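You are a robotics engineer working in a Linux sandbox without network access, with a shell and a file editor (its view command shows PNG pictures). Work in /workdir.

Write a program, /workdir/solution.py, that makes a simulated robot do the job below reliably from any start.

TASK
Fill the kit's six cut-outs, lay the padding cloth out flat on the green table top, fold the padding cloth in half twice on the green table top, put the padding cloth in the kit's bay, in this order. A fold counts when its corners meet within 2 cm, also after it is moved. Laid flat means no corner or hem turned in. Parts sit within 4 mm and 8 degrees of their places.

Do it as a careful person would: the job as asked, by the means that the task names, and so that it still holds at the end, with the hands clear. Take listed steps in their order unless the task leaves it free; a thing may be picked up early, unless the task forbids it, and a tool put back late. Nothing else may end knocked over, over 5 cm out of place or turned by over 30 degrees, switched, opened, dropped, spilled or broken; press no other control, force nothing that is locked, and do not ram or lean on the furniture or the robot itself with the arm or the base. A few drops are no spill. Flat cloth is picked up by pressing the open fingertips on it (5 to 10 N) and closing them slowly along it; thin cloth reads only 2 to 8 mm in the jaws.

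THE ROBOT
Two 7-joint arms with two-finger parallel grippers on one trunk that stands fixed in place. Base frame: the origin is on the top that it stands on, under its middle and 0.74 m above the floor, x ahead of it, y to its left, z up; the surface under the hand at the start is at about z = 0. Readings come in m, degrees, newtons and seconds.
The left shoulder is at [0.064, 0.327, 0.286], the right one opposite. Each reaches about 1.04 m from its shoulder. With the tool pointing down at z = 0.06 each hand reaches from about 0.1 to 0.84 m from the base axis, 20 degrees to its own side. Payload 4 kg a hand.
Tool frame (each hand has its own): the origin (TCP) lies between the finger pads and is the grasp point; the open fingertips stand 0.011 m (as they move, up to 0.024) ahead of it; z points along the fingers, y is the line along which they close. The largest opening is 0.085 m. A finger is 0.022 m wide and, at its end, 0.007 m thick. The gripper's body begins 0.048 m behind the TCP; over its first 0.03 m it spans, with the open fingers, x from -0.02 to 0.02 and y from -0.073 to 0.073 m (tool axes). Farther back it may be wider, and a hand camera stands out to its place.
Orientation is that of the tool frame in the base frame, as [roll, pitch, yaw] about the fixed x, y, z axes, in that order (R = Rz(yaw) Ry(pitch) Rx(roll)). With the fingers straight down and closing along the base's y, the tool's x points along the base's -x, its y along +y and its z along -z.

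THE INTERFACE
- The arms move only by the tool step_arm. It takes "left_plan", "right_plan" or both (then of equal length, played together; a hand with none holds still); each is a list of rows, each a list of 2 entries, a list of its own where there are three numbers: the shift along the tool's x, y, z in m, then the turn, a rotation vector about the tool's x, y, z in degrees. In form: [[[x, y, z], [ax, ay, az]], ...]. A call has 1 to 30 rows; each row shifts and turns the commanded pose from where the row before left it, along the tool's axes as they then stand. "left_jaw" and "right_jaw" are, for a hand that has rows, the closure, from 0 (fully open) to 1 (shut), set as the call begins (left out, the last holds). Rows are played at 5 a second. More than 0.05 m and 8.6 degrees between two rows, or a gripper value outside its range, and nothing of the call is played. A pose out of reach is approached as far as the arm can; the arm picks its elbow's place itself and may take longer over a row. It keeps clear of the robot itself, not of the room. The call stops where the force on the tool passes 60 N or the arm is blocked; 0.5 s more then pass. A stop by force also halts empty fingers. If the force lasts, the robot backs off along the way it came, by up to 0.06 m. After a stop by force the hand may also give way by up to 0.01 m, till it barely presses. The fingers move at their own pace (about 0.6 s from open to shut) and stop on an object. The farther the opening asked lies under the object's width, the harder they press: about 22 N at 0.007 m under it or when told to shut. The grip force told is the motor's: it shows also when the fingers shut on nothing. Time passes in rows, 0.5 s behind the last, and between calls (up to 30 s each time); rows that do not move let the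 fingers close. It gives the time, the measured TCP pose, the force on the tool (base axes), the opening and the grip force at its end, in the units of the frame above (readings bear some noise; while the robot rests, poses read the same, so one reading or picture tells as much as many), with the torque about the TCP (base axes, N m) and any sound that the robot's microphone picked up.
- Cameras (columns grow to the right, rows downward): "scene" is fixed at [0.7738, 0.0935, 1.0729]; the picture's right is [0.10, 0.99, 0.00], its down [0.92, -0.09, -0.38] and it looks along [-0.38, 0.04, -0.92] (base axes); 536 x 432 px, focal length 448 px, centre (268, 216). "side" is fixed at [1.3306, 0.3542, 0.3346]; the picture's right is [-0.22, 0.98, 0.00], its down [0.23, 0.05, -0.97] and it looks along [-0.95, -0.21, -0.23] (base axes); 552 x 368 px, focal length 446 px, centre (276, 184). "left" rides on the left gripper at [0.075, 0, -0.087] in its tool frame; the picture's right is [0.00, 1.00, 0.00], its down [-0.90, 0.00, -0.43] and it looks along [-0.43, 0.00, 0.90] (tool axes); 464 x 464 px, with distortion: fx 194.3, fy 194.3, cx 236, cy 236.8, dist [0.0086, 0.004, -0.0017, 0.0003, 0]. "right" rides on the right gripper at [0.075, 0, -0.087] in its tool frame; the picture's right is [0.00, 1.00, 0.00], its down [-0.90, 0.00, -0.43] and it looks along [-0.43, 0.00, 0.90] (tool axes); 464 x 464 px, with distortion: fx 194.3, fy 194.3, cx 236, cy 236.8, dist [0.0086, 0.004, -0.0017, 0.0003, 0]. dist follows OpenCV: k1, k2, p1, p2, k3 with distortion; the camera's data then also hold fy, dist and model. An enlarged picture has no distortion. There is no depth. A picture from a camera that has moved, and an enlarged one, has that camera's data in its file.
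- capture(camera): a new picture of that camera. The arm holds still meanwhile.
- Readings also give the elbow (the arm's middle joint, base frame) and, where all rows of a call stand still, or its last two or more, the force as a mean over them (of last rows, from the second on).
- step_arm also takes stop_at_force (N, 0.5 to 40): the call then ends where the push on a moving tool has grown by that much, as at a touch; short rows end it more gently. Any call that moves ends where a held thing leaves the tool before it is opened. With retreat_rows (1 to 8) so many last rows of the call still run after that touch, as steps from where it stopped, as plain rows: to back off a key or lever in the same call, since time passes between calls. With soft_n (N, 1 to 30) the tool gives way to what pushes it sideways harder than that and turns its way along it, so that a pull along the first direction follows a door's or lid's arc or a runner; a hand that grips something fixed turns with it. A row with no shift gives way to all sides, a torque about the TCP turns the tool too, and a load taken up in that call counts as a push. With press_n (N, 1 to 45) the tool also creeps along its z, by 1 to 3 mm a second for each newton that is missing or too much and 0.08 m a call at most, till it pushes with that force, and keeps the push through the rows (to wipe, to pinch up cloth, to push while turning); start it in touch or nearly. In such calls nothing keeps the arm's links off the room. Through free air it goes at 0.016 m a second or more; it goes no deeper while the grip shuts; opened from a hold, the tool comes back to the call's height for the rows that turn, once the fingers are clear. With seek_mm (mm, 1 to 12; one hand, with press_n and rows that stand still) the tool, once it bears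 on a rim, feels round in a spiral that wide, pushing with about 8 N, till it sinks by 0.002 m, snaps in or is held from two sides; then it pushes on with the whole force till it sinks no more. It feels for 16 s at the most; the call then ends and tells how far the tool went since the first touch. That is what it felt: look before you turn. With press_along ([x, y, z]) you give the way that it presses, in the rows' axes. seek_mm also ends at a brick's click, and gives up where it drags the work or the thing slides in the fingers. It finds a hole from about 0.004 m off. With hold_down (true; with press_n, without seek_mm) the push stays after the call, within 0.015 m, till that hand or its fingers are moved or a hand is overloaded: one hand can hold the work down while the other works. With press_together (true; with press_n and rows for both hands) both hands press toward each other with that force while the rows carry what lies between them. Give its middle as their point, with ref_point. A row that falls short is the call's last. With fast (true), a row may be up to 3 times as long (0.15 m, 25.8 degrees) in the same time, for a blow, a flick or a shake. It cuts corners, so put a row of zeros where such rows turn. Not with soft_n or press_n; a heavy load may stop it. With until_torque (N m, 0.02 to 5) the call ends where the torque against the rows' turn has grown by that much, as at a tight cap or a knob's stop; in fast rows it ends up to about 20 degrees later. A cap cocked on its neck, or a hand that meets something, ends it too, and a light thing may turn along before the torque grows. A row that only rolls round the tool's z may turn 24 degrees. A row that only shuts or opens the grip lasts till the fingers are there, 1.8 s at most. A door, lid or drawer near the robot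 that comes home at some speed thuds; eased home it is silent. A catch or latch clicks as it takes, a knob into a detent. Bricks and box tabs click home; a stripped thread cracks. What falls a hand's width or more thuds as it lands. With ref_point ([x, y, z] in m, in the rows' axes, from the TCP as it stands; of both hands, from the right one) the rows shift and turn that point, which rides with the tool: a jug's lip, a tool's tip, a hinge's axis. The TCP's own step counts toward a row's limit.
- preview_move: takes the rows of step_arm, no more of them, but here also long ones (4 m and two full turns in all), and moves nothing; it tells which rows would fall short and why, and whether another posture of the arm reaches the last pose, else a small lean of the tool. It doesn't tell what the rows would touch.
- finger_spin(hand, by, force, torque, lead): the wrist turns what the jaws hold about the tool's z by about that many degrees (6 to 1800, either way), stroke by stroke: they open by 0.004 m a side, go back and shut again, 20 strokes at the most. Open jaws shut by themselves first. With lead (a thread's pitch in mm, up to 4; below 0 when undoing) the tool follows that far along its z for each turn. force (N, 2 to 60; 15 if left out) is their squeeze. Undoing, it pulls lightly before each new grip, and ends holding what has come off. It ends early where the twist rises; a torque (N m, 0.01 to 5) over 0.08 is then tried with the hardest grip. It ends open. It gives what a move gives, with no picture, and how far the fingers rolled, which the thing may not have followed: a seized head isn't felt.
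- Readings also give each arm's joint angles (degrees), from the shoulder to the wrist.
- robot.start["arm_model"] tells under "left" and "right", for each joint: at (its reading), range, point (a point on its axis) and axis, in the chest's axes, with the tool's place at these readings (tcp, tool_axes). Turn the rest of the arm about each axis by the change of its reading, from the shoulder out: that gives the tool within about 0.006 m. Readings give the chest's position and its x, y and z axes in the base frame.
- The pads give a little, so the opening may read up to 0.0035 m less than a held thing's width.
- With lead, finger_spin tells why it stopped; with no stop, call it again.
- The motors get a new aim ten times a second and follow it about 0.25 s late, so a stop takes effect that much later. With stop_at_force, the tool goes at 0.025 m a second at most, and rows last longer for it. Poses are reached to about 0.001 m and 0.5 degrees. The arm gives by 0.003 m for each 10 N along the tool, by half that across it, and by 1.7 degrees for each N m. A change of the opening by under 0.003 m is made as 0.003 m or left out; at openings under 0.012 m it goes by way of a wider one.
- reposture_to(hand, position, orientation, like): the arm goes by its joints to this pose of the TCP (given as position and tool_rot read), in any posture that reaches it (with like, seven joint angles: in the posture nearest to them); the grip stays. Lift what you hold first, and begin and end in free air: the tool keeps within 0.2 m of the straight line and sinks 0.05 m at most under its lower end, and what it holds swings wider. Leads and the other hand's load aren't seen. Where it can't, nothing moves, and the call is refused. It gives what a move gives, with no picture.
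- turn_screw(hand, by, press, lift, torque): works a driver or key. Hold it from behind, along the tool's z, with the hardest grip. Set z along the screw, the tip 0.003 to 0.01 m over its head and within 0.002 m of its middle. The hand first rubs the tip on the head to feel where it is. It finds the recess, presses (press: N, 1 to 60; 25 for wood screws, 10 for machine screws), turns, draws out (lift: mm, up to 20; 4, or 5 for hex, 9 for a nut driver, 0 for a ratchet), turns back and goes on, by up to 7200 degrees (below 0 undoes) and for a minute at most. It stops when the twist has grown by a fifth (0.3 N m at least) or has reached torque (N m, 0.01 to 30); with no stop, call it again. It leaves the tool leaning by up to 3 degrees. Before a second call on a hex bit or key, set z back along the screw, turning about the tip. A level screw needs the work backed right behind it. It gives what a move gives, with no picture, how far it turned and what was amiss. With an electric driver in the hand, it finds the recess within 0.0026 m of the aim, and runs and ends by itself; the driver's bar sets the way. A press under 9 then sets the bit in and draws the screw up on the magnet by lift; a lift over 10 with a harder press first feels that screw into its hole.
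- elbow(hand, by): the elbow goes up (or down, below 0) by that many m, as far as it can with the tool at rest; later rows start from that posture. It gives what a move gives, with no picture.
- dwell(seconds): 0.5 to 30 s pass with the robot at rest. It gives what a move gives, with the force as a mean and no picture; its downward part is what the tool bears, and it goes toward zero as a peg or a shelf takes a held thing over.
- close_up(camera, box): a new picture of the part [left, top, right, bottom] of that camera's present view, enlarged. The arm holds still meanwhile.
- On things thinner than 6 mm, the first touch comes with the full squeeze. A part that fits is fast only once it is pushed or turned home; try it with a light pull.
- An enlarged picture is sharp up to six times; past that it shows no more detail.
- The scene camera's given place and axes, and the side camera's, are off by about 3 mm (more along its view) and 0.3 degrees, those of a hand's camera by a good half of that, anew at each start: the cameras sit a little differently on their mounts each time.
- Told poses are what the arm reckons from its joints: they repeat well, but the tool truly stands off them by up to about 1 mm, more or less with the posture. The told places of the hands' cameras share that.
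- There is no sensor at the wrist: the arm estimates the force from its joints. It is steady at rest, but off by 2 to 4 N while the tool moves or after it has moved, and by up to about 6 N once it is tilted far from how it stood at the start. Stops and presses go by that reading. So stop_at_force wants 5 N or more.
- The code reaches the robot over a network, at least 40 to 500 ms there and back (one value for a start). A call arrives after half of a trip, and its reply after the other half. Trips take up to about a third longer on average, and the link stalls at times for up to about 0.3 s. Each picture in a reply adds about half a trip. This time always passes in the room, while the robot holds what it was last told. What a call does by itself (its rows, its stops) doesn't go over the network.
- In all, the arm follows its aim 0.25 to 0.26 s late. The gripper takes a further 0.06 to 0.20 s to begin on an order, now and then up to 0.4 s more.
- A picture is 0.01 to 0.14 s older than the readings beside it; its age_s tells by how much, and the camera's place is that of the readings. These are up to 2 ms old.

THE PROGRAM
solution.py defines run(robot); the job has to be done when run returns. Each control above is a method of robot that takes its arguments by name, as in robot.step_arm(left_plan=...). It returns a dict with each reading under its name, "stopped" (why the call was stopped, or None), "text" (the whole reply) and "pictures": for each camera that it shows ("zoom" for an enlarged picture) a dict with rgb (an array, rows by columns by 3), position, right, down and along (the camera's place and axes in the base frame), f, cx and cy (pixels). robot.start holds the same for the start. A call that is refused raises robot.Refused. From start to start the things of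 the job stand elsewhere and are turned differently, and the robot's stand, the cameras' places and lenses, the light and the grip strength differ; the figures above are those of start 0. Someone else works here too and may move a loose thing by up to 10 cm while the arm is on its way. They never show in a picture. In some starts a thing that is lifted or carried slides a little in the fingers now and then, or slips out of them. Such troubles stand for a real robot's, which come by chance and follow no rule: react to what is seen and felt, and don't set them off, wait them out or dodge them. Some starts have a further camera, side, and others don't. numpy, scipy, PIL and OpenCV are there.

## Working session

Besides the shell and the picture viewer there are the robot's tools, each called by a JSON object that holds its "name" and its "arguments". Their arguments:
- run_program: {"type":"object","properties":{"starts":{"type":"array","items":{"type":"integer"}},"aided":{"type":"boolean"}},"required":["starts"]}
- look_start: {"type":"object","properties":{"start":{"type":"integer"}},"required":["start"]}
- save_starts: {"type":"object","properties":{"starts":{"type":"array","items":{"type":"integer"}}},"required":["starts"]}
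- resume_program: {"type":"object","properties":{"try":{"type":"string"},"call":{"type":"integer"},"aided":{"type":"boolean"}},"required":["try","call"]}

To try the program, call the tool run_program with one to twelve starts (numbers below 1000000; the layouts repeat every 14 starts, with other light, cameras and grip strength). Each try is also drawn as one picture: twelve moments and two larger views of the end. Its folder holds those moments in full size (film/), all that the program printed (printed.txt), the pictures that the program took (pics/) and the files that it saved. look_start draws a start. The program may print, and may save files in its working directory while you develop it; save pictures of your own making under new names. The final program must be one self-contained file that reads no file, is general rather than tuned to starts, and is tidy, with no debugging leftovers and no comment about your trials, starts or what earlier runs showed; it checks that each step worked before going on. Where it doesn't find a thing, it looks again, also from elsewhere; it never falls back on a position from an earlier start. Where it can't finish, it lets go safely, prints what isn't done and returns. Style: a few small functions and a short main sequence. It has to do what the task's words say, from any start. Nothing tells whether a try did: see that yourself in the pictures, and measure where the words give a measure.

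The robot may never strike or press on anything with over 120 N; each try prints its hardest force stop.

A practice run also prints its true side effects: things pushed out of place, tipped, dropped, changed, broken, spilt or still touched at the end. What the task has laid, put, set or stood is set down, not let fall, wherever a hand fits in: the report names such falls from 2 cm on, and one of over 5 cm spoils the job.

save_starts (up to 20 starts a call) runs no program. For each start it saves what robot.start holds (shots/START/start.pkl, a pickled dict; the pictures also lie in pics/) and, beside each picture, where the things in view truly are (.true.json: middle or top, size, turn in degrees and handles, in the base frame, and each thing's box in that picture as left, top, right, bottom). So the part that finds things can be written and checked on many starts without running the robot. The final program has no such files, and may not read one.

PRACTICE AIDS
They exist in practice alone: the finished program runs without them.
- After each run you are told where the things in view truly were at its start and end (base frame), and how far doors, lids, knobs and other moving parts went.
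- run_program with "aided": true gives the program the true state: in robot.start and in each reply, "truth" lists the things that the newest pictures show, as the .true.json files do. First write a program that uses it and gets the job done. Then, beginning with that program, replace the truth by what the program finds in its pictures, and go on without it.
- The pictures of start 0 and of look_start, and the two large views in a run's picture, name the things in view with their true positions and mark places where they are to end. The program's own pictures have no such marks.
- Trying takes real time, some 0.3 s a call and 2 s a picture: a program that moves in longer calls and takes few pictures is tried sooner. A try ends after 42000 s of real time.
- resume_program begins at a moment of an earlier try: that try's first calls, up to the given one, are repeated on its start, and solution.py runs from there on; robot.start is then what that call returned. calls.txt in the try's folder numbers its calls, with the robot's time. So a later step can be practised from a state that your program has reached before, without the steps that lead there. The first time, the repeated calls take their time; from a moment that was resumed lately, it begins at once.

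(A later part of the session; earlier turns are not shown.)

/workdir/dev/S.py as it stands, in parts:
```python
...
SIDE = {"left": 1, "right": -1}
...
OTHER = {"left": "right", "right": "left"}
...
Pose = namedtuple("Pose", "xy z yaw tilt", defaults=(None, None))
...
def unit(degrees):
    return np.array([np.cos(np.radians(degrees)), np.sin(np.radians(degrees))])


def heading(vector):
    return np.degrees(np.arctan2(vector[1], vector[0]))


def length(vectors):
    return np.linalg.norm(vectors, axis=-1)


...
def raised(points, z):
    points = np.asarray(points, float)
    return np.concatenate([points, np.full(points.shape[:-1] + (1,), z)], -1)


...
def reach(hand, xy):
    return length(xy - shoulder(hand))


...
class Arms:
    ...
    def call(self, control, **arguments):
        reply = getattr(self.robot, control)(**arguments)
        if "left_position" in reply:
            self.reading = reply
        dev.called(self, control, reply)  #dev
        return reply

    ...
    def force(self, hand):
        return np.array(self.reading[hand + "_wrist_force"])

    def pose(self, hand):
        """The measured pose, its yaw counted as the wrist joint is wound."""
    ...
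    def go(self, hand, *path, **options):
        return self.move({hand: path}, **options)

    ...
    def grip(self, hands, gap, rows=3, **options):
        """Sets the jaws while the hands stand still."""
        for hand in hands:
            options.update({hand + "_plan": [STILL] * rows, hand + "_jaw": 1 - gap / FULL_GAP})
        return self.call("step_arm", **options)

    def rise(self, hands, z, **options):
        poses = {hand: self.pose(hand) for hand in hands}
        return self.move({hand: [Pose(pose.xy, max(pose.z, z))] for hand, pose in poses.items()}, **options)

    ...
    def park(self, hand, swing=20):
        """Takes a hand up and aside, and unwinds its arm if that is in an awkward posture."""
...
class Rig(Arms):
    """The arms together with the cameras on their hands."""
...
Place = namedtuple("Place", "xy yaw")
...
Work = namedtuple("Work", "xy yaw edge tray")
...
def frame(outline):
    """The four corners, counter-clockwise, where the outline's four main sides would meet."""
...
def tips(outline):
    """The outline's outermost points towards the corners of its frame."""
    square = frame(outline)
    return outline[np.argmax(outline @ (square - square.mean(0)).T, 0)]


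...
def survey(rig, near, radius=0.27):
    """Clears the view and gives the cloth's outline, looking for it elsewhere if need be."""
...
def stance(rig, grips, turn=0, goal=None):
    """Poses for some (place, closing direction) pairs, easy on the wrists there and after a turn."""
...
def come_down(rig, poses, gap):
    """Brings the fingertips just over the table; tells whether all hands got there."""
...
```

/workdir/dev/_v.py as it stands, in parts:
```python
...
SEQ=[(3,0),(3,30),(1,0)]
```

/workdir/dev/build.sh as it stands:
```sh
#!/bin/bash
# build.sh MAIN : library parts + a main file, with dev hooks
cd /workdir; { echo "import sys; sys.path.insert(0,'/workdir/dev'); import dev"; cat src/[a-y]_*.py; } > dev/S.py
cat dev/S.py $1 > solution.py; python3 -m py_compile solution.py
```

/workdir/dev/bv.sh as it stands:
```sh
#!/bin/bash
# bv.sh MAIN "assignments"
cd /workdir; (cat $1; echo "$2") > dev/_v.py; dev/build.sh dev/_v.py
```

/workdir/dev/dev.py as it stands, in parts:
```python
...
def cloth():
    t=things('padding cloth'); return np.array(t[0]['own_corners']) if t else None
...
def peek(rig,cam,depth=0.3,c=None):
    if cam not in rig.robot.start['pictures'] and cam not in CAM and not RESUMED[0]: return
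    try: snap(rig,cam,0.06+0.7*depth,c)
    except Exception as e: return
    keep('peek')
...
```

View /workdir/dev/m1.png

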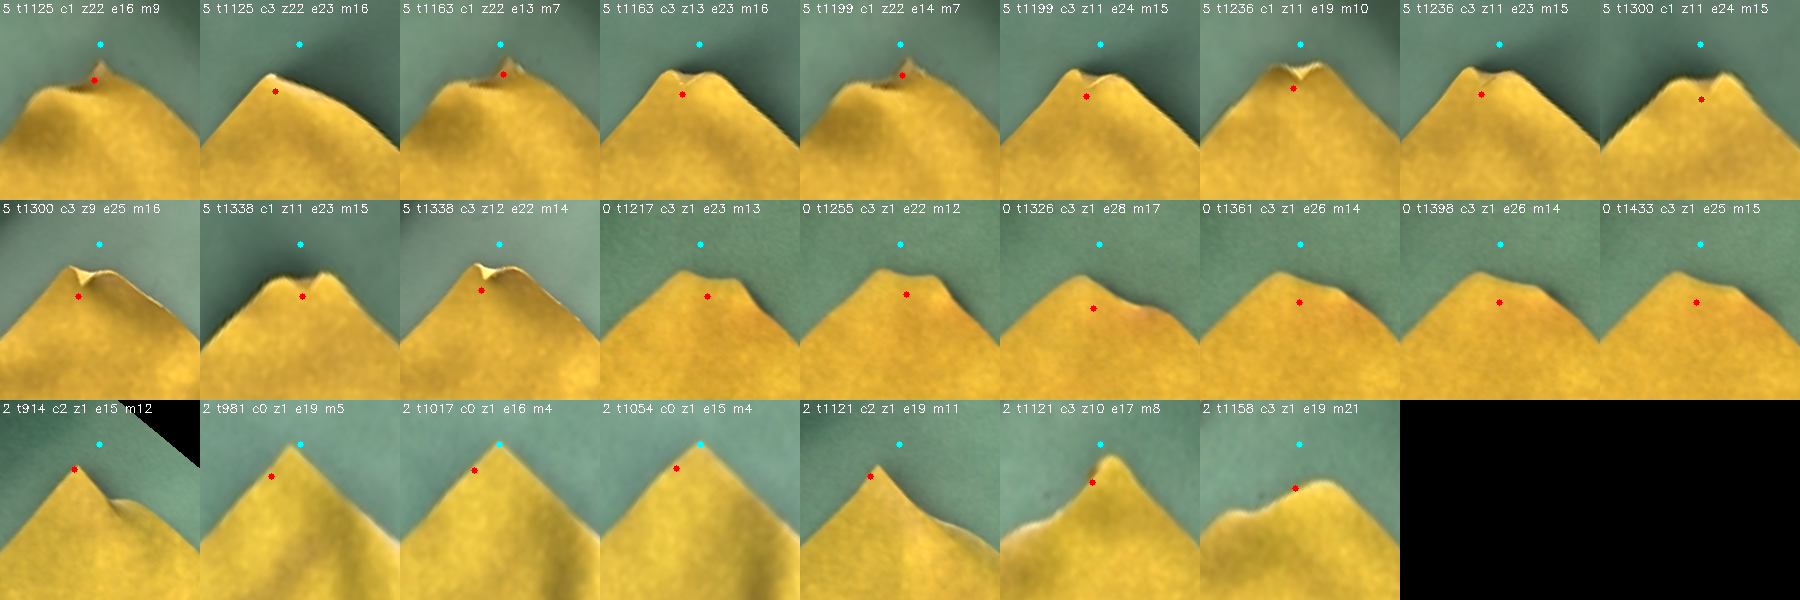

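```bash
cd /workdir && cat > dev/x28.py <<'E'
def state(rig,tag):
    o=survey(rig,WORK.xy); F=frame(o); T=tips(o); C=dev.cloth(); idx=[length(F-c[:2]).argmin() for c in C]
    dev.cl(tag); dev.log('   e',[round(1000*length(F[i]-c[:2])) for i,c in zip(idx,C)],'m',[round(1000*length(F[i]-T[i])) for i in idx],'z',[round(1000*c[2]) for c in C])
    return F[idx]
def iron(rig,tip,centre,lean=12,pin=0.06,last=0.05,force=8):
    out=unit(heading(tip-centre)); hand=min(SIDE,key=lambda h:abs(reach(h,tip)-0.45)); rig.park(OTHER[hand])
    yaw=stance(rig,{hand:(tip-pin*out,heading(out))})[hand].yaw
    def pinned(gap,lean,z=0.0):
        ahead=np.interp(gap,(0.02,0.05,0.085),(0.024,0.0215,0.011)); side=gap/2+0.007
        c,s=unit(lean)
        return Pose(tip+(side*c-ahead*s-pin)*out, z+0.0025+ahead*c+side*s, yaw, -lean*out)
    come_down(rig,{hand:pinned(0.012,lean,0.001)},0.012); rig.grip([hand],0.012,rows=4,press_n=force); G=[]
    dz=rig.pose(hand).z-pinned(0.012,lean).z; dev.log('dz',dz); dev.cl('down')
    for gap in np.linspace(0.012,last,6)[1:]:
        rig.go(hand,pinned(gap,lean,dz),settle=1,gap=gap); G.append((round(rig.gap(hand)*1000),round(rig.pose(hand).z*1000,1),round(rig.force(hand)[2]))); dev.cl('  open')
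    dev.log(G); dev.peek(rig,'side',0.0,raised(tip-0.02*out,0.01))
    rig.go(hand,pinned(last,lean/2,dz),pinned(last,0,dz),turn=3,settle=1); dev.log(rig.force(hand)); dev.cl('level')
    rig.grip([hand],last,rows=4,press_n=force); dev.cl('ironed'); dev.peek(rig,'side',0.0,raised(tip-0.02*out,0.01))
    rig.rise([hand],0.07,step=0.012); dev.cl('up')
tray=Place(np.array([0.594,0.311]),45); edge=Place(np.array([0.4843,-0.1228]),135); WORK=Work(np.array([0.3461,0.079]),45,edge,tray)
def run(robot):
    rig=Rig(robot); dev.RESUMED[0]=True; dev.YAW[0]=45
    F=state(rig,'start')
    for k,*a in SEQ:
        dev.log('IRON',k,a); iron(rig,F[k],F.mean(0),*a); F=state(rig,'after')
E
dev/bv.sh dev/x28.py "SEQ=[(3,12),(3,12),(1,12)]"
```

```text
(no output)
```

{"name": "resume_program", "arguments": {"try": "086_start0", "call": 241, "aided": true}}

```text
start 0: the program ran to its end; ended at 605 s after 67 calls; force stops 0; side effects: none; picture: runs/089_start0/film.png
truly, at the start (base frame, m): lashing coil middle [0.396, -0.081, 0.013], turned -134.0 degrees; small cam buckle middle [0.424, 0.202, 0.01], turned -72.0 degrees; edge guard middle [0.487, 0.149, 0.018], turned -156.0 degrees; lashing coil middle [0.497, -0.009, 0.013], turned 40.0 degrees; small cam buckle middle [0.368, 0.095, 0.01], turned 47.0 degrees; edge guard middle [0.283, 0.094, 0.018], turned -145.0 degrees; padding cloth middle [0.198, -0.143, 0.019], its own corners [[0.172, -0.244, 0.007], [0.242, -0.173, 0.002], [0.282, -0.114, 0.001], [0.143, -0.093, 0.002]], 21% lying open; green table top top [0.276, 0.163, 0.0], turned 45.0 degrees; kit's bay top [0.54, 0.365, 0.004], turned 45.0 degrees; leaflet middle [0.362, 0.521, 0.133], turned 42.0 degrees; kit tray middle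 [0.594, 0.311, 0.012], turned 45.0 degrees
truly, at the end (base frame, m): lashing coil middle [0.599, 0.214, 0.029], turned -134.0 degrees; small cam buckle middle [0.65, 0.264, 0.026], turned 45.0 degrees; edge guard middle [0.746, 0.265, 0.034], turned 45.0 degrees; lashing coil middle [0.647, 0.166, 0.029], turned 25.0 degrees; small cam buckle middle [0.698, 0.217, 0.026], turned 45.0 degrees; edge guard middle [0.698, 0.313, 0.034], turned 45.0 degrees; padding cloth middle [0.344, 0.071, 0.002], its own corners [[0.123, 0.07, 0.009], [0.343, 0.286, 0.001], [0.567, 0.074, 0.001], [0.35, -0.138, 0.021]], 98% lying open; green table top top [0.276, 0.163, 0.0], turned 45.0 degrees; kit's bay top [0.54, 0.365, 0.004], turned 45.0 degrees
```

```bash
cd /workdir && cat runs/089*/log.txt | cut -c1-150
```

```text
  494   # start (148 -23 8) (453 -52 1) (466 -330 3) (174 -324 26) open 0.94 top 0.026 sides [306 278 293 302] diag [442 390]
  494    e [9 18 9 27] m [6 8 9 18] z [8 1 3 26]
  494 IRON 3 [12]
  504 dz -0.001178
  504   # down (148 -23 8) (453 -52 1) (466 -330 3) (174 -324 26) open 0.95 top 0.026 sides [306 278 293 302] diag [442 390]
  505   #   open (148 -23 8) (453 -52 1) (466 -330 3) (170 -327 25) open 0.95 top 0.025 sides [306 278 296 305] diag [442 395]
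  506   #   open (148 -23 8) (453 -52 1) (465 -332 2) (163 -334 25) open 0.96 top 0.025 sides [306 280 304 311] diag [443 405]
  508   #   open (143 -30 8) (450 -47 3) (459 -343 1) (156 -339 23) open 0.98 top 0.023 sides [307 296 304 310] diag [445 415]
  509   #   open (139 -35 9) (447 -44 2) (455 -346 1) (154 -344 26) open 0.98 top 0.026 sides [308 303 302 310] diag [444 420]
  510   #   open (136 -37 8) (446 -45 2) (453 -349 1) (152 -347 28) open 0.98 top 0.028 sides [310 305 302 311] diag [444 423]
  510 [[20 27.4 8] [28 27.6 6] [35 26.6 2] [43 27.8 2] [51 29.9 1]]
  514 [-1.  -0.4  1.1]
  514   # level (136 -38 8) (445 -44 2) (453 -349 1) (144 -349 12) open 0.98 top 0.012 sides [310 306 308 311] diag [444 429]
  516   # ironed (136 -38 9) (445 -44 2) (453 -349 1) (144 -349 11) open 0.98 top 0.012 sides [310 306 308 311] diag [444 429]
  518   # up (136 -37 9) (445 -44 2) (453 -349 1) (154 -341 24) open 0.98 top 0.024 sides [309 306 299 304] diag [444 417]
  533   # after (136 -37 9) (445 -44 2) (453 -349 1) (154 -341 24) open 0.98 top 0.024 sides [309 306 299 304] diag [444 417]
  533    e [8 8 2 17] m [4 10 3 7] z [9 2 1 24]
  533 IRON 3 [12]
  542 dz -0.001278
  542   # down (136 -37 9) (445 -44 2) (453 -349 1) (153 -342 24) open 0.98 top 0.024 sides [309 306 301 306] diag [444 419]
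  543   #   open (136 -37 9) (445 -44 2) (453 -349 1) (154 -342 24) open 0.98 top 0.024 sides [309 306 299 306] diag [444 418]
  545   #   open (136 -37 9) (445 -44 2) (453 -349 1) (153 -342 23) open 0.98 top 0.023 sides [309 306 301 306] diag [444 419]
  546   #   open (136 -37 9) (445 -44 2) (453 -349 1) (146 -346 16) open 0.98 top 0.016 sides [309 306 307 309] diag [444 426]
  547   #   open (136 -37 9) (445 -44 2) (453 -349 1) (144 -349 12) open 0.98 top 0.012 sides [309 306 309 311] diag [444 429]
  549   #   open (136 -37 9) (445 -44 2) (453 -349 1) (144 -348 12) open 0.98 top 0.012 sides [309 306 308 311] diag [444 428]
  549 [[20 28.2 8] [27 28.3 8] [35 28.7 6] [43 28.4 7] [51 28 6]]
  552 [-0.5  0.8  4.4]
  552   # level (136 -37 9) (445 -44 2) (453 -349 1) (144 -349 1) open 0.98 top 0.012 sides [309 306 309 311] diag [444 429]
  554   # ironed (136 -37 9) (445 -44 2) (453 -349 1) (144 -349 1) open 0.98 top 0.012 sides [309 306 309 311] diag [444 429]
  556   # up (136 -37 9) (445 -44 2) (453 -349 1) (150 -345 21) open 0.98 top 0.021 sides [309 306 303 308] diag [444 422]
  570   # after (136 -37 9) (445 -44 2) (453 -349 1) (150 -345 21) open 0.98 top 0.021 sides [309 306 303 308] diag [444 422]
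  570    e [7 8 2 10] m [4 10 2 3] z [9 2 1 21]
  570 IRON 1 [12]
  579 dz -0.001478
  579   # down (136 -37 9) (446 -40 1) (453 -349 1) (150 -345 21) open 0.98 top 0.021 sides [310 309 303 308] diag [444 426]
  580   #   open (136 -37 9) (445 -40 1) (453 -349 1) (150 -345 21) open 0.98 top 0.021 sides [309 310 303 308] diag [444 426]
  582   #   open (136 -37 9) (445 -40 1) (453 -349 1) (150 -345 21) open 0.98 top 0.021 sides [309 310 303 308] diag [444 426]
  583   #   open (136 -37 9) (444 -41 1) (453 -349 1) (150 -345 21) open 0.98 top 0.021 sides [308 308 303 308] diag [444 424]
  584   #   open (136 -37 9) (444 -41 1) (453 -349 1) (150 -345 21) open 0.98 top 0.021 sides [308 308 304 308] diag [444 424]
  586   #   open (136 -37 9) (444 -40 1) (453 -349 1) (150 -345 21) open 0.98 top 0.021 sides [308 309 304 308] diag [444 425]
  586 [[20 27.8 7] [27 28.1 5] [36 28.6 6] [43 28 8] [50 28.3 6]]
  588 [-1.   0.6  5. ]
  588   # level (136 -37 9) (445 -39 1) (453 -349 1) (150 -345 21) open 0.98 top 0.021 sides [308 310 304 308] diag [444 426]
  590   # ironed (136 -37 9) (445 -39 1) (453 -349 1) (150 -345 21) open 0.98 top 0.021 sides [308 310 304 308] diag [444 426]
  592   # up (136 -37 9) (445 -40 1) (453 -349 1) (150 -345 21) open 0.98 top 0.021 sides [308 308 304 308] diag [444 425]
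  604   # after (136 -37 9) (445 -40 1) (453 -349 1) (150 -345 21) open 0.98 top 0.021 sides [308 308 304 308] diag [444 425]
  604    e [7 6 2 10] m [4 6 2 2] z [9 1 1 21]
```

```bash
cd /workdir && python3 - <<'E'
s=open('dev/x28.py').read()
s=s.replace("def iron(rig,tip,centre,lean=12,pin=0.06,last=0.05,force=8):","def iron(rig,tip,centre,lean=12,secs=0,pin=0.06,last=0.05,force=8):")
s=s.replace("    rig.rise([hand],0.07,step=0.012); dev.cl('up')","    for _ in range(secs): rig.call('dwell',seconds=30)\n    dev.cl('dwelt'); rig.rise([hand],0.07,step=0.012); dev.cl('up')")
s=s.replace("; dev.cl('  open')","")
open('dev/x28.py','w').write(s)
E
dev/bv.sh dev/x28.py "SEQ=[(3,12),(3,12,1),(3,12,3)]"
```

```text
(no output)
```

{"name": "resume_program", "arguments": {"try": "086_start0", "call": 241, "aided": true}}

```text
start 0: the program ran to its end; ended at 734 s after 71 calls; force stops 0; side effects: none; picture: runs/090_start0/film.png
truly, at the start (base frame, m): lashing coil middle [0.396, -0.081, 0.013], turned -134.0 degrees; small cam buckle middle [0.424, 0.202, 0.01], turned -72.0 degrees; edge guard middle [0.487, 0.149, 0.018], turned -156.0 degrees; lashing coil middle [0.497, -0.009, 0.013], turned 40.0 degrees; small cam buckle middle [0.368, 0.095, 0.01], turned 47.0 degrees; edge guard middle [0.283, 0.094, 0.018], turned -145.0 degrees; padding cloth middle [0.198, -0.143, 0.019], its own corners [[0.172, -0.244, 0.007], [0.242, -0.173, 0.002], [0.282, -0.114, 0.001], [0.143, -0.093, 0.002]], 21% lying open; green table top top [0.276, 0.163, 0.0], turned 45.0 degrees; kit's bay top [0.54, 0.365, 0.004], turned 45.0 degrees; leaflet middle [0.362, 0.521, 0.133], turned 42.0 degrees; kit tray middle [0.594, 0.311, 0.012], turned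 45.0 degrees
truly, at the end (base frame, m): lashing coil middle [0.599, 0.214, 0.029], turned -134.0 degrees; small cam buckle middle [0.65, 0.264, 0.026], turned 45.0 degrees; edge guard middle [0.746, 0.265, 0.034], turned 45.0 degrees; lashing coil middle [0.647, 0.166, 0.029], turned 25.0 degrees; small cam buckle middle [0.698, 0.217, 0.026], turned 45.0 degrees; edge guard middle [0.698, 0.313, 0.034], turned 45.0 degrees; padding cloth middle [0.345, 0.07, 0.002], its own corners [[0.123, 0.069, 0.009], [0.346, 0.284, 0.002], [0.568, 0.074, 0.001], [0.35, -0.138, 0.021]], 98% lying open; green table top top [0.276, 0.163, 0.0], turned 45.0 degrees; kit's bay top [0.54, 0.365, 0.004], turned 45.0 degrees
```

```bash
cd /workdir && cat runs/090*/log.txt | cut -c1-150
```

```text
  495   # start (148 -23 8) (453 -52 1) (466 -330 3) (174 -324 26) open 0.94 top 0.026 sides [306 278 293 302] diag [442 390]
  495    e [10 18 9 27] m [6 7 9 18] z [8 1 3 26]
  495 IRON 3 [12]
  505 dz -0.001178
  505   # down (148 -23 8) (453 -52 1) (466 -330 3) (174 -324 26) open 0.95 top 0.026 sides [306 278 293 302] diag [442 390]
  512 [[20 28.1 7] [27 28.2 7] [35 27.1 3] [43 27.5 0] [51 28.8 1]]
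  515 [ 0.  -0.8  0. ]
  515   # level (136 -38 8) (445 -44 2) (453 -350 1) (144 -349 13) open 0.98 top 0.013 sides [310 306 309 311] diag [445 429]
  517   # ironed (136 -38 8) (445 -44 2) (453 -350 1) (144 -351 11) open 0.98 top 0.011 sides [310 306 309 313] diag [445 430]
  517   # dwelt (136 -38 8) (445 -44 2) (453 -350 1) (144 -351 11) open 0.98 top 0.011 sides [310 306 309 313] diag [445 430]
  520   # up (136 -38 9) (445 -44 2) (453 -350 1) (155 -342 24) open 0.98 top 0.024 sides [310 306 299 304] diag [445 417]
  533   # after (136 -38 9) (445 -44 2) (453 -350 1) (155 -342 24) open 0.98 top 0.024 sides [310 306 299 304] diag [445 417]
  533    e [8 7 1 17] m [4 10 2 6] z [9 2 1 24]
  533 IRON 3 [12 1]
  544 dz -0.001078
  544   # down (136 -38 9) (445 -44 2) (454 -349 1) (153 -343 24) open 0.98 top 0.024 sides [310 306 301 306] diag [445 419]
  550 [[20 27.6 7] [27 28.6 6] [36 28.7 6] [43 28.5 6] [50 28.2 5]]
  553 [-1.   0.9  3. ]
  553   # level (136 -38 9) (445 -44 2) (454 -349 1) (143 -349 1) open 0.98 top 0.011 sides [310 306 311 311] diag [445 430]
  555   # ironed (136 -38 9) (445 -44 2) (454 -349 1) (143 -349 1) open 0.98 top 0.011 sides [310 306 311 311] diag [445 430]
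  586   # dwelt (136 -38 9) (445 -44 2) (454 -349 1) (143 -349 1) open 0.98 top 0.011 sides [310 306 311 311] diag [445 430]
  589   # up (136 -38 9) (445 -44 2) (454 -349 1) (150 -345 21) open 0.98 top 0.021 sides [310 306 305 307] diag [445 422]
  603   # after (136 -38 9) (445 -44 2) (454 -349 1) (150 -345 21) open 0.98 top 0.021 sides [310 306 305 307] diag [445 422]
  603    e [8 7 1 11] m [4 10 2 3] z [9 2 1 21]
  603 IRON 3 [12 3]
  613 dz -0.001178
  613   # down (136 -38 9) (445 -44 2) (454 -349 1) (148 -346 20) open 0.98 top 0.02 sides [310 306 306 309] diag [445 424]
  620 [[20 28 7] [27 28.4 7] [36 28.4 7] [43 28.5 6] [50 28.2 3]]
  623 [-0.5  0.5  3.6]
  623   # level (136 -38 9) (445 -44 2) (454 -349 1) (144 -348 1) open 0.98 top 0.011 sides [310 306 310 310] diag [445 428]
  624   # ironed (136 -38 9) (445 -44 2) (454 -349 1) (144 -349 1) open 0.98 top 0.011 sides [310 306 310 311] diag [445 429]
  718   # dwelt (136 -38 9) (445 -44 2) (454 -349 1) (144 -349 1) open 0.98 top 0.011 sides [310 306 310 311] diag [445 429]
  719   # up (136 -38 9) (445 -44 2) (454 -349 1) (150 -345 21) open 0.98 top 0.021 sides [310 306 305 307] diag [445 422]
  733   # after (136 -38 9) (445 -44 2) (454 -349 1) (150 -345 21) open 0.98 top 0.021 sides [310 306 305 307] diag [445 422]
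  733    e [8 7 2 11] m [4 9 3 2] z [9 2 1 21]
```

```bash
cd /workdir && dev/bv.sh dev/x28.py "SEQ=[(3,12),(1,20),(3,12),(1,12)]"
```

```text
(no output)
```

{"name": "resume_program", "arguments": {"try": "086_start5", "call": 619, "aided": true}}

```text
start 5: the program ran to its end; ended at 1511 s after 91 calls; force stops 1, the hardest at 107 N; side effects: none; picture: runs/091_start5/film.png
truly, at the start (base frame, m): lashing coil middle [0.341, -0.062, 0.013], turned -38.0 degrees; small cam buckle middle [0.601, 0.069, 0.01], turned -159.0 degrees; edge guard middle [0.186, 0.062, 0.018], turned -162.0 degrees; lashing coil middle [0.351, 0.047, 0.013], turned -44.0 degrees; small cam buckle middle [0.403, 0.187, 0.01], turned -38.0 degrees; edge guard middle [0.447, 0.035, 0.018], turned 69.0 degrees; padding cloth middle [0.12, -0.141, 0.019], its own corners [[0.095, -0.249, 0.005], [0.162, -0.186, 0.002], [0.2, -0.114, 0.001], [0.063, -0.093, 0.001]], 23% lying open; green table top top [0.276, 0.163, 0.0], turned 45.0 degrees; kit's bay top [0.54, 0.365, 0.004], turned 45.0 degrees; leaflet middle [0.346, 0.546, 0.133], turned 43.0 degrees; kit tray middle [0.594, 0.311, 0.012], turned 45.0 degrees
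truly, at the end (base frame, m): lashing coil middle [0.599, 0.214, 0.029], turned -38.0 degrees; small cam buckle middle [0.649, 0.264, 0.026], turned 45.0 degrees; edge guard middle [0.698, 0.313, 0.034], turned 44.0 degrees; lashing coil middle [0.647, 0.166, 0.029], turned -44.0 degrees; small cam buckle middle [0.698, 0.217, 0.026], turned 44.0 degrees; edge guard middle [0.746, 0.265, 0.034], turned 44.0 degrees; padding cloth middle [0.343, 0.077, 0.002], its own corners [[0.351, 0.301, 0.006], [0.143, 0.084, 0.017], [0.337, -0.146, 0.007], [0.546, 0.08, 0.015]], 99% lying open; green table top top [0.276, 0.163, 0.0], turned 45.0 degrees; kit's bay top [0.54, 0.365, 0.004], turned 45.0 degrees
```

```bash
cd /workdir && cat runs/091*/log.txt | grep -v dwelt | cut -c1-150
```

```text
 1351   # start (462 -35 6) (163 -45 11) (139 -344 6) (441 -331 12) open 1 top 0.015 sides [300 300 302 296] diag [447 399]
 1351    e [4 23 2 23] m [1 16 2 15] z [6 11 6 12]
 1351 IRON 3 [12]
 1361 dz -0.002278
 1361   # down (462 -37 6) (163 -46 11) (139 -344 6) (441 -331 13) open 1 top 0.017 sides [299 299 303 295] diag [446 398]
 1367 [[20 26.4 6] [28 27.1 3] [35 26.8 5] [43 27.5 4] [50 27.2 4]]
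 1371 [0.1 0.  2.2]
 1371   # level (462 -37 6) (163 -46 11) (139 -344 6) (443 -329 16) open 1 top 0.017 sides [299 299 305 293] diag [446 398]
 1372   # ironed (462 -37 6) (163 -46 11) (139 -344 6) (443 -329 16) open 1 top 0.017 sides [299 299 305 293] diag [446 398]
 1375   # up (462 -37 6) (163 -46 11) (139 -344 6) (443 -332 15) open 1 top 0.015 sides [299 299 305 296] diag [446 400]
 1386   # after (462 -37 6) (163 -46 11) (139 -344 6) (443 -332 15) open 1 top 0.015 sides [299 299 305 296] diag [446 400]
 1386    e [3 24 2 22] m [1 16 1 10] z [6 11 6 15]
 1386 IRON 1 [20]
 1403 dz -0.002499
 1403   # down (462 -37 6) (162 -42 11) (136 -342 7) (443 -331 16) open 1 top 0.016 sides [301 302 307 295] diag [447 403]
 1409 [[20 27 5] [29 28.4 2] [36 29.6 3] [43 30.4 4] [50 31.3 1]]
 1412 [-1.3 -1.4  3.9]
 1412   # level (460 -35 6) (163 -45 11) (135 -342 7) (442 -329 16) open 0.99 top 0.016 sides [297 298 307 295] diag [447 398]
 1414   # ironed (460 -35 6) (163 -45 11) (135 -342 7) (442 -329 16) open 0.99 top 0.016 sides [297 298 307 295] diag [447 398]
 1417   # up (460 -35 6) (163 -45 11) (135 -342 7) (442 -329 16) open 0.99 top 0.016 sides [297 298 307 295] diag [447 398]
 1431   # after (460 -35 6) (163 -45 11) (135 -342 7) (442 -329 16) open 0.99 top 0.016 sides [297 298 307 295] diag [447 398]
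 1431    e [2 23 2 23] m [1 15 1 16] z [6 11 7 16]
 1431 IRON 3 [12]
 1440 dz -0.002078
 1440   # down (461 -35 6) (163 -45 11) (135 -342 7) (442 -330 17) open 1 top 0.017 sides [298 298 307 296] diag [447 399]
 1447 [[20 26.6 7] [28 26.9 5] [35 27.5 4] [43 27.6 3] [50 27.1 3]]
 1450 [ 0.3 -0.6  1.6]
 1450   # level (461 -35 6) (163 -45 11) (135 -342 7) (442 -327 16) open 0.99 top 0.016 sides [298 298 307 293] diag [447 397]
 1451   # ironed (461 -35 6) (163 -45 11) (135 -342 7) (442 -327 16) open 0.99 top 0.017 sides [298 298 307 293] diag [447 397]
 1454   # up (461 -35 6) (163 -45 11) (135 -342 7) (443 -330 15) open 0.99 top 0.015 sides [298 298 308 295] diag [447 399]
 1466   # after (461 -35 6) (163 -45 11) (135 -342 7) (443 -330 15) open 0.99 top 0.015 sides [298 298 308 295] diag [447 399]
 1466    e [2 23 2 22] m [2 15 2 10] z [6 11 7 15]
 1466 IRON 1 [12]
 1483 dz -0.0009784
 1483   # down (461 -35 6) (163 -45 11) (135 -342 7) (443 -330 15) open 0.99 top 0.015 sides [298 298 308 295] diag [447 399]
 1490 [[20 27.7 7] [28 28 5] [35 28.4 4] [43 28.9 2] [50 28.6 5]]
 1493 [-2.3 -0.7  1.8]
 1493   # level (461 -35 6) (161 -42 17) (135 -342 7) (443 -330 15) open 0.99 top 0.017 sides [301 301 308 295] diag [447 403]
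 1494   # ironed (461 -35 6) (161 -42 17) (135 -342 7) (443 -330 15) open 0.99 top 0.017 sides [301 301 308 295] diag [447 403]
 1497   # up (461 -35 6) (161 -42 17) (135 -342 7) (443 -330 15) open 0.99 top 0.017 sides [301 301 308 295] diag [447 403]
 1510   # after (461 -35 6) (161 -42 17) (135 -342 7) (443 -330 15) open 0.99 top 0.017 sides [301 301 308 295] diag [447 403]
 1510    e [2 19 2 21] m [1 11 2 10] z [6 17 7 15]
```

```bash
cd /workdir && python3 dev/vw.py 4 400 peek 091_start5 2>&1 | tail -3; cp dev/m1.png dev/m2.png; python3 dev/t18.py 091_start5
```

```text
(no output)
```

View /workdir/dev/m2.png

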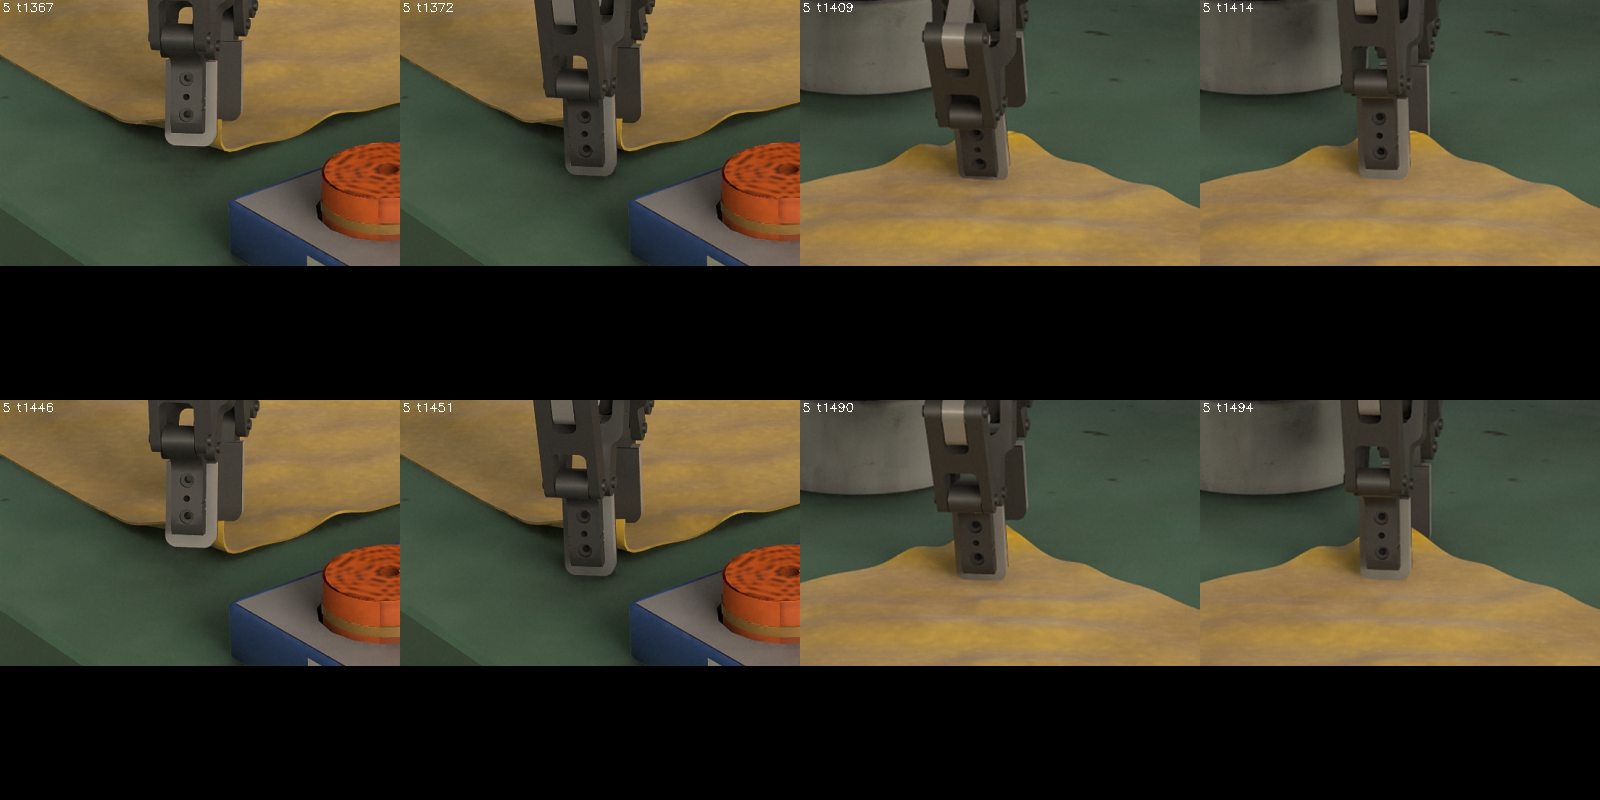

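View /workdir/dev/m1.png

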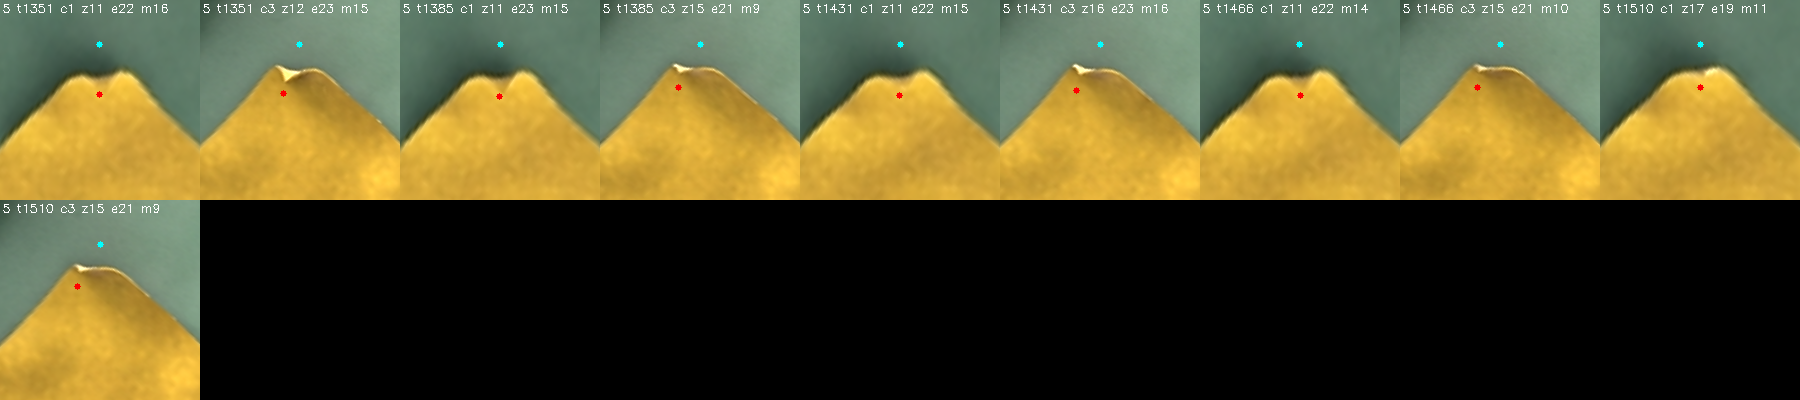

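```bash
cd /workdir && cat > dev/x28.py <<'E'
def state(rig,tag):
    o=survey(rig,WORK.xy); F=frame(o); T=tips(o); C=dev.cloth(); idx=[length(F-c[:2]).argmin() for c in C]
    dev.cl(tag); dev.log('   e',[round(1000*length(F[i]-c[:2])) for i,c in zip(idx,C)],'m',[round(1000*length(F[i]-T[i])) for i in idx],'z',[round(1000*c[2]) for c in C])
    return F[idx],length(F-T)[idx]
def iron(rig,tip,centre,missing,short=0.02,LE=(12,12,12,11,9,6,0)):
    out=unit(heading(tip-centre)); hand=min(SIDE,key=lambda h:abs(reach(h,tip)-0.45)); rig.park(OTHER[hand])
    pin=np.clip(2*missing+0.028,0.055,0.09)
    yaw=stance(rig,{hand:(tip-pin*out,heading(out))})[hand].yaw
    def pinned(gap,lean):
        ahead=np.interp(gap,(0.02,0.05,0.085),(0.024,0.0215,0.011)); side=gap/2+0.007
        c,s=unit(lean)
        return Pose(tip+(side*c-ahead*s-pin)*out, 0.001+ahead*c+side*s, yaw, -lean*out)
    come_down(rig,{hand:pinned(0.012,LE[0])._replace(z=0.029)},0.012); G=[]
    for gap,lean in zip(np.linspace(0.012,pin-short,len(LE)),LE):
        rig.go(hand,pinned(gap,lean),settle=2,turn=3,gap=gap,press_n=7); G.append((round(rig.gap(hand)*1000),round(1000*(rig.pose(hand).z-pinned(gap,lean).z),1),round(rig.force(hand)[2])))
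        c=min(dev.cloth(),key=lambda c:length(c[:2]-tip)); G[-1]+=('tip',round(1000*(tip-c[:2])@out),round(1000*c[2]))
    dev.log(G); dev.cl('ironed'); dev.peek(rig,'side',0.0,raised(tip-0.02*out,0.01))
    rig.rise([hand],0.07,step=0.012)
tray=Place(np.array([0.594,0.311]),45); edge=Place(np.array([0.4843,-0.1228]),135); WORK=Work(np.array([0.3461,0.079]),45,edge,tray)
def run(robot):
    rig=Rig(robot); dev.RESUMED[0]=True; dev.YAW[0]=45
    F,M=state(rig,'start')
    for k,*a in SEQ:
        dev.log('IRON',k,a); iron(rig,F[k],F.mean(0),M[k],*a); F,M=state(rig,'after')
E
dev/bv.sh dev/x28.py "SEQ=[(3,),(1,),(3,),(1,)]"
```

```text
(no output)
```

{"name": "resume_program", "arguments": {"try": "086_start5", "call": 619, "aided": true}}

```text
start 5: the program ran to its end; ended at 1503 s after 83 calls; force stops 0; side effects: none; picture: runs/092_start5/film.png
truly, at the start (base frame, m): lashing coil middle [0.341, -0.062, 0.013], turned -38.0 degrees; small cam buckle middle [0.601, 0.069, 0.01], turned -159.0 degrees; edge guard middle [0.186, 0.062, 0.018], turned -162.0 degrees; lashing coil middle [0.351, 0.047, 0.013], turned -44.0 degrees; small cam buckle middle [0.403, 0.187, 0.01], turned -38.0 degrees; edge guard middle [0.447, 0.035, 0.018], turned 69.0 degrees; padding cloth middle [0.12, -0.141, 0.019], its own corners [[0.095, -0.249, 0.005], [0.162, -0.186, 0.002], [0.2, -0.114, 0.001], [0.063, -0.093, 0.001]], 23% lying open; green table top top [0.276, 0.163, 0.0], turned 45.0 degrees; kit's bay top [0.54, 0.365, 0.004], turned 45.0 degrees; leaflet middle [0.346, 0.546, 0.133], turned 43.0 degrees; kit tray middle [0.594, 0.311, 0.012], turned 45.0 degrees
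truly, at the end (base frame, m): lashing coil middle [0.599, 0.214, 0.029], turned -38.0 degrees; small cam buckle middle [0.649, 0.264, 0.026], turned 45.0 degrees; edge guard middle [0.698, 0.313, 0.034], turned 44.0 degrees; lashing coil middle [0.647, 0.166, 0.029], turned -44.0 degrees; small cam buckle middle [0.698, 0.217, 0.026], turned 44.0 degrees; edge guard middle [0.746, 0.265, 0.034], turned 44.0 degrees; padding cloth middle [0.37, 0.075, 0.002], its own corners [[0.373, 0.299, 0.006], [0.161, 0.078, 0.017], [0.369, -0.148, 0.007], [0.579, 0.082, 0.018]], 100% lying open; green table top top [0.276, 0.163, 0.0], turned 45.0 degrees; kit's bay top [0.54, 0.365, 0.004], turned 45.0 degrees
```

```bash
cd /workdir && cat runs/092*/log.txt | grep -v dwelt | cut -c1-190
```

```text
 1351   # start (462 -35 6) (163 -45 11) (139 -344 6) (441 -331 12) open 1 top 0.015 sides [300 300 302 296] diag [447 399]
 1351    e [4 23 2 23] m [1 16 2 15] z [6 11 6 12]
 1351 IRON 3 []
 1370 [[12 -0.9 8 tip 22 13] [17 -1.4 7 tip 23 13] [22 -0.9 7 tip 22 13] [26 -1.7 6 tip 20 12] [30 -2.7 5 tip 14 10] [36 -4 5 tip 10 8] [38 -0.3 4 tip 5 7]]
 1370   # ironed (470 -45 6) (170 -57 11) (149 -357 7) (451 -345 7) open 1 top 0.011 sides [299 301 302 300] diag [447 402]
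 1384   # after (476 -53 6) (177 -66 11) (156 -366 7) (460 -346 11) open 1 top 0.014 sides [299 300 305 293] diag [447 398]
 1384    e [2 23 2 24] m [1 15 1 11] z [6 11 7 11]
 1384 IRON 1 []
 1411 [[12 0.2 8 tip 23 11] [16 0.3 8 tip 23 11] [20 0.2 6 tip 23 11] [24 0.4 8 tip 19 11] [29 0.8 7 tip 14 12] [33 0.6 6 tip 10 11] [38 0.8 5 tip -1 1]]
 1411   # ironed (476 -53 6) (159 -50 1) (156 -366 7) (460 -346 11) open 1 top 0.014 sides [317 315 305 293] diag [447 422]
 1427   # after (476 -53 6) (169 -59 17) (156 -366 7) (460 -346 11) open 1 top 0.017 sides [307 307 305 293] diag [447 409]
 1427    e [1 12 2 24] m [3 7 2 11] z [6 17 7 11]
 1427 IRON 3 []
 1445 [[12 -0.7 10 tip 21 11] [16 -0.9 6 tip 21 11] [20 -1.3 7 tip 22 12] [24 -1.1 7 tip 17 12] [28 -1.1 6 tip 13 12] [32 -0.9 7 tip 7 10] [35 -0.3 8 tip -2 1]]
 1445   # ironed (476 -53 6) (169 -59 17) (156 -366 7) (474 -366 1) open 1 top 0.017 sides [307 307 318 313] diag [447 433]
 1459   # after (476 -53 6) (169 -59 17) (156 -366 7) (467 -351 18) open 1 top 0.018 sides [307 307 312 299] diag [447 418]
 1459    e [2 12 2 18] m [2 7 1 8] z [6 17 7 18]
 1459 IRON 1 []
 1486 [[12 0.2 8 tip 12 17] [16 0.6 5 tip 12 17] [20 0.5 7 tip 12 17] [24 0.5 6 tip 12 17] [28 0.9 6 tip 9 16] [32 0.8 5 tip 4 12] [35 1.4 6 tip -2 2]]
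 1486   # ironed (475 -52 6) (158 -49 2) (156 -366 7) (467 -351 18) open 1 top 0.018 sides [317 316 312 299] diag [447 432]
 1503   # after (475 -52 6) (169 -59 17) (156 -366 7) (467 -351 18) open 1 top 0.018 sides [306 307 312 299] diag [447 418]
 1503    e [2 12 2 18] m [2 8 1 7] z [6 17 7 18]
```

```bash
cd /workdir && for s in 0 1 2 3 5 7 9 13; do echo "== $s"; grep -E "take|trailing|hem \[|SURVEY|frame|FLAT" runs/086_start$s/log.txt | awk '/frame/{print; exit} {print}' | sed -E 's/\[[-0-9. e]+\] //g' | cut -c1-150; done
```

```text
== 0
  316   # SURVEY area 0.20 (-51 -294 7) (49 -293 2) (119 -280 1) (35 -167 2) open 0.21 top 0.056 sides diag [170 127]
  316 take left 123.1 c0@36mm
  358 trailing 77.33 0.3853 c2@3mm [46.76 -30.57]
  413   # SURVEY area 0.55 (311 -42 30) (359 -324 1) (48 -348 1) (272 -287 2) open 0.55 top 0.032 sides diag [404 95]
  413 hem 50.16 96.81 c2@2mm c1@1mm way 45 turn 85.49
  483   # SURVEY area 0.97 (148 -23 8) (453 -52 1) (466 -330 3) (174 -324 26) open 0.94 top 0.026 sides diag [442 390]
  483 frame hems missing [ 9.  9.  5. 18.]
== 1
  332   # SURVEY area 0.18 (-123 -250 7) (-34 -250 2) (49 -232 1) (-49 -134 1) open 0.19 top 0.057 sides diag [174 118]
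  332 take left 174.7 c2@31mm
  367 trailing 85 0.2773 c0@0mm [68.98 -16.02]
  403 trailing 44.22 0.4095 c2@1mm [32.56 -11.67]
  450   # SURVEY area 0.49 (66 -302 20) (364 -278 4) (368 4 1) (356 -308 1) open 0.5 top 0.02 sides diag [430 32]
  450 hem 40.85 100.5 c0@9mm c3@1mm way 45 turn 89.75
  512   # SURVEY area 0.72 (454 -355 13) (210 -197 7) (144 -64 4) (457 -65 1) open 0.73 top 0.018 sides diag [425 280]
  512 hem 84.42 88.5 c3@1mm c2@1mm way 225 turn 90.34
  571   # SURVEY area 0.98 (455 -40 1) (450 -350 1) (144 -335 1) (143 -47 1) open 0.97 top 0.016 sides diag [428 432]
  571 frame hems missing [ 4.  5. 11. 15.]
== 2
  627   # SURVEY area 0.22 (-56 -179 8) (52 -199 9) (159 -204 1) (45 -79 1) open 0.24 top 0.071 sides diag [217 120]
  627 take left 100.8 c0@29mm
  665 trailing 89.97 0.365 c2@3mm [46.64 -43.33]
  717   # SURVEY area 0.50 (310 -16 1) (209 -265 1) (69 -352 1) (356 -271 11) open 0.51 top 0.029 sides diag [414 148]
  717 hem 89.53 95.14 c2@1mm c3@9mm way 45 turn 75.27
  779   # SURVEY area 0.97 (154 -17 1) (146 -323 1) (456 -327 1) (451 -42 15) open 0.98 top 0.016 sides diag [433 415]
  779 frame hems missing [13.  8.  9.  4.]
== 3
  459   # SURVEY area 0.22 (325 -204 4) (312 -101 1) (286 -21 1) (169 -121 2) open 0.22 top 0.062 sides diag [187 144]
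  459 take left 18.55 c3@7mm
  493 trailing 100.6 0.3093 c1@1mm [49.03 -51.54]
  532 trailing 88.84 0.3719 c3@27mm [41.09 -47.75]
  580   # SURVEY area 0.59 (478 -8 1) (222 -168 13) (396 82 1) (312 243 2) open 0.6 top 0.026 sides diag [122 421]
  580 hem 87.77 93.23 c0@2mm c3@3mm way 0 turn -33.52
  640   # SURVEY area 0.98 (490 -147 1) (178 -164 2) (173 151 1) (486 142 2) open 0.97 top 0.017 sides diag [435 434]
  640 frame hems missing [ 7. 14.  2.  1.]
== 5
  386   # SURVEY area 0.22 (-109 -243 5) (-17 -246 2) (61 -222 1) (-21 -110 1) open 0.23 top 0.062 sides diag [171 136]
  386 take left 175.9 c2@29mm
  422 trailing 88.57 0.2705 c0@2mm [63.81 -24.76]
  467 trailing 43.03 0.411 c2@4mm [37.38 -5.646]
  519   # SURVEY area 0.53 (51 -308 10) (359 -275 3) (375 2 6) (356 -311 1) open 0.54 top 0.017 sides diag [449 36]
  519 hem 95 59.33 c3@2mm c2@2mm way 45 turn 3.889
  591   # SURVEY area 0.95 (146 -344 1) (202 -59 1) (479 -66 6) (452 -353 1) open 0.95 top 0.016 sides diag [434 385]
  591 frame hems missing [ 3.  9. 33.  4.]
== 7
  402   # SURVEY area 0.22 (-8 -288 9) (78 -262 1) (154 -215 1) (34 -120 2) open 0.23 top 0.061 sides diag [179 148]
  402 take left 55.12 c0@28mm
  440 trailing 43.87 0.3523 c2@3mm [4.626 -39.25]
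  491   # SURVEY area 0.43 (321 -55 49) (350 -282 2) (54 -315 11) (312 -247 2) open 0.43 top 0.049 sides diag [375 52]
  491 hem 38.62 106.9 c2@2mm c1@3mm way 45 turn 84.01
  566   # SURVEY area 0.95 (151 -25 1) (450 -54 21) (458 -332 3) (174 -314 17) open 0.93 top 0.021 sides diag [435 379]
  566 frame hems missing [15.  5.  8. 25.]
== 9
  336   # SURVEY area 0.25 (-93 -287 6) (1 -285 1) (98 -245 1) (-42 -133 1) open 0.25 top 0.058 sides diag [196 158]
  336 take left 185.2 c2@29mm
  375 trailing 84.9 0.2743 c0@2mm [66.22 -18.68]
  419 trailing 46.83 0.4155 c2@1mm [33.98 -12.85]
  468   # SURVEY area 0.49 (57 -293 18) (345 -298 1) (376 1 15) (354 -293 1) open 0.5 top 0.018 sides diag [434 10]
  468 hem 45.98 119.6 c0@11mm c1@12mm way 45 turn 92.23
  532   # SURVEY area 0.80 (453 -343 16) (448 -71 1) (139 -77 3) (262 -337 7) open 0.79 top 0.026 sides diag [412 325]
  532 hem 97.2 85.39 c1@11mm c2@1mm way 225 turn 87.4
  595   # SURVEY area 0.92 (409 -26 14) (138 -36 1) (142 -342 7) (453 -326 7) open 0.9 top 0.034 sides diag [413 428]
  595 frame hems missing [ 5. 31.  0.  6.]
== 13
  412   # SURVEY area 0.19 (484 -185 5) (497 -83 1) (475 17 1) (378 -87 1) open 0.2 top 0.074 sides diag [202 119]
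  419 take right 153.6 c0@38mm
  463 trailing 38.27 0.3488 c2@4mm [34.39 -3.873]
  507 trailing 59.77 0.4055 c0@6mm [4.335 -55.44]
  556   # SURVEY area 0.45 (274 -232 1) (447 -27 2) (278 213 1) (343 -41 1) open 0.45 top 0.029 sides diag [445 105]
  556 hem 80.43 93.63 c0@7mm c1@1mm way 0 turn 39.66
  616   # SURVEY area 0.59 (507 -140 23) (510 133 2) (203 170 3) (342 -67 11) open 0.59 top 0.028 sides diag [435 261]
  616 hem 86.86 41.76 c1@6mm c2@2mm way 0 turn -82.13
  684   # SURVEY area 0.75 (230 -154 1) (518 -148 9) (503 150 1) (324 112 11) open 0.74 top 0.032 sides diag [409 324]
  684 hem 91.3 100.1 c0@1mm c1@2mm way 0 turn 88.21
  755   # SURVEY area 0.94 (512 -144 2) (503 119 1) (224 187 1) (223 -116 12) open 0.93 top 0.018 sides diag [439 366]
  755 frame hems missing [ 8. 33.  8. 14.]
```

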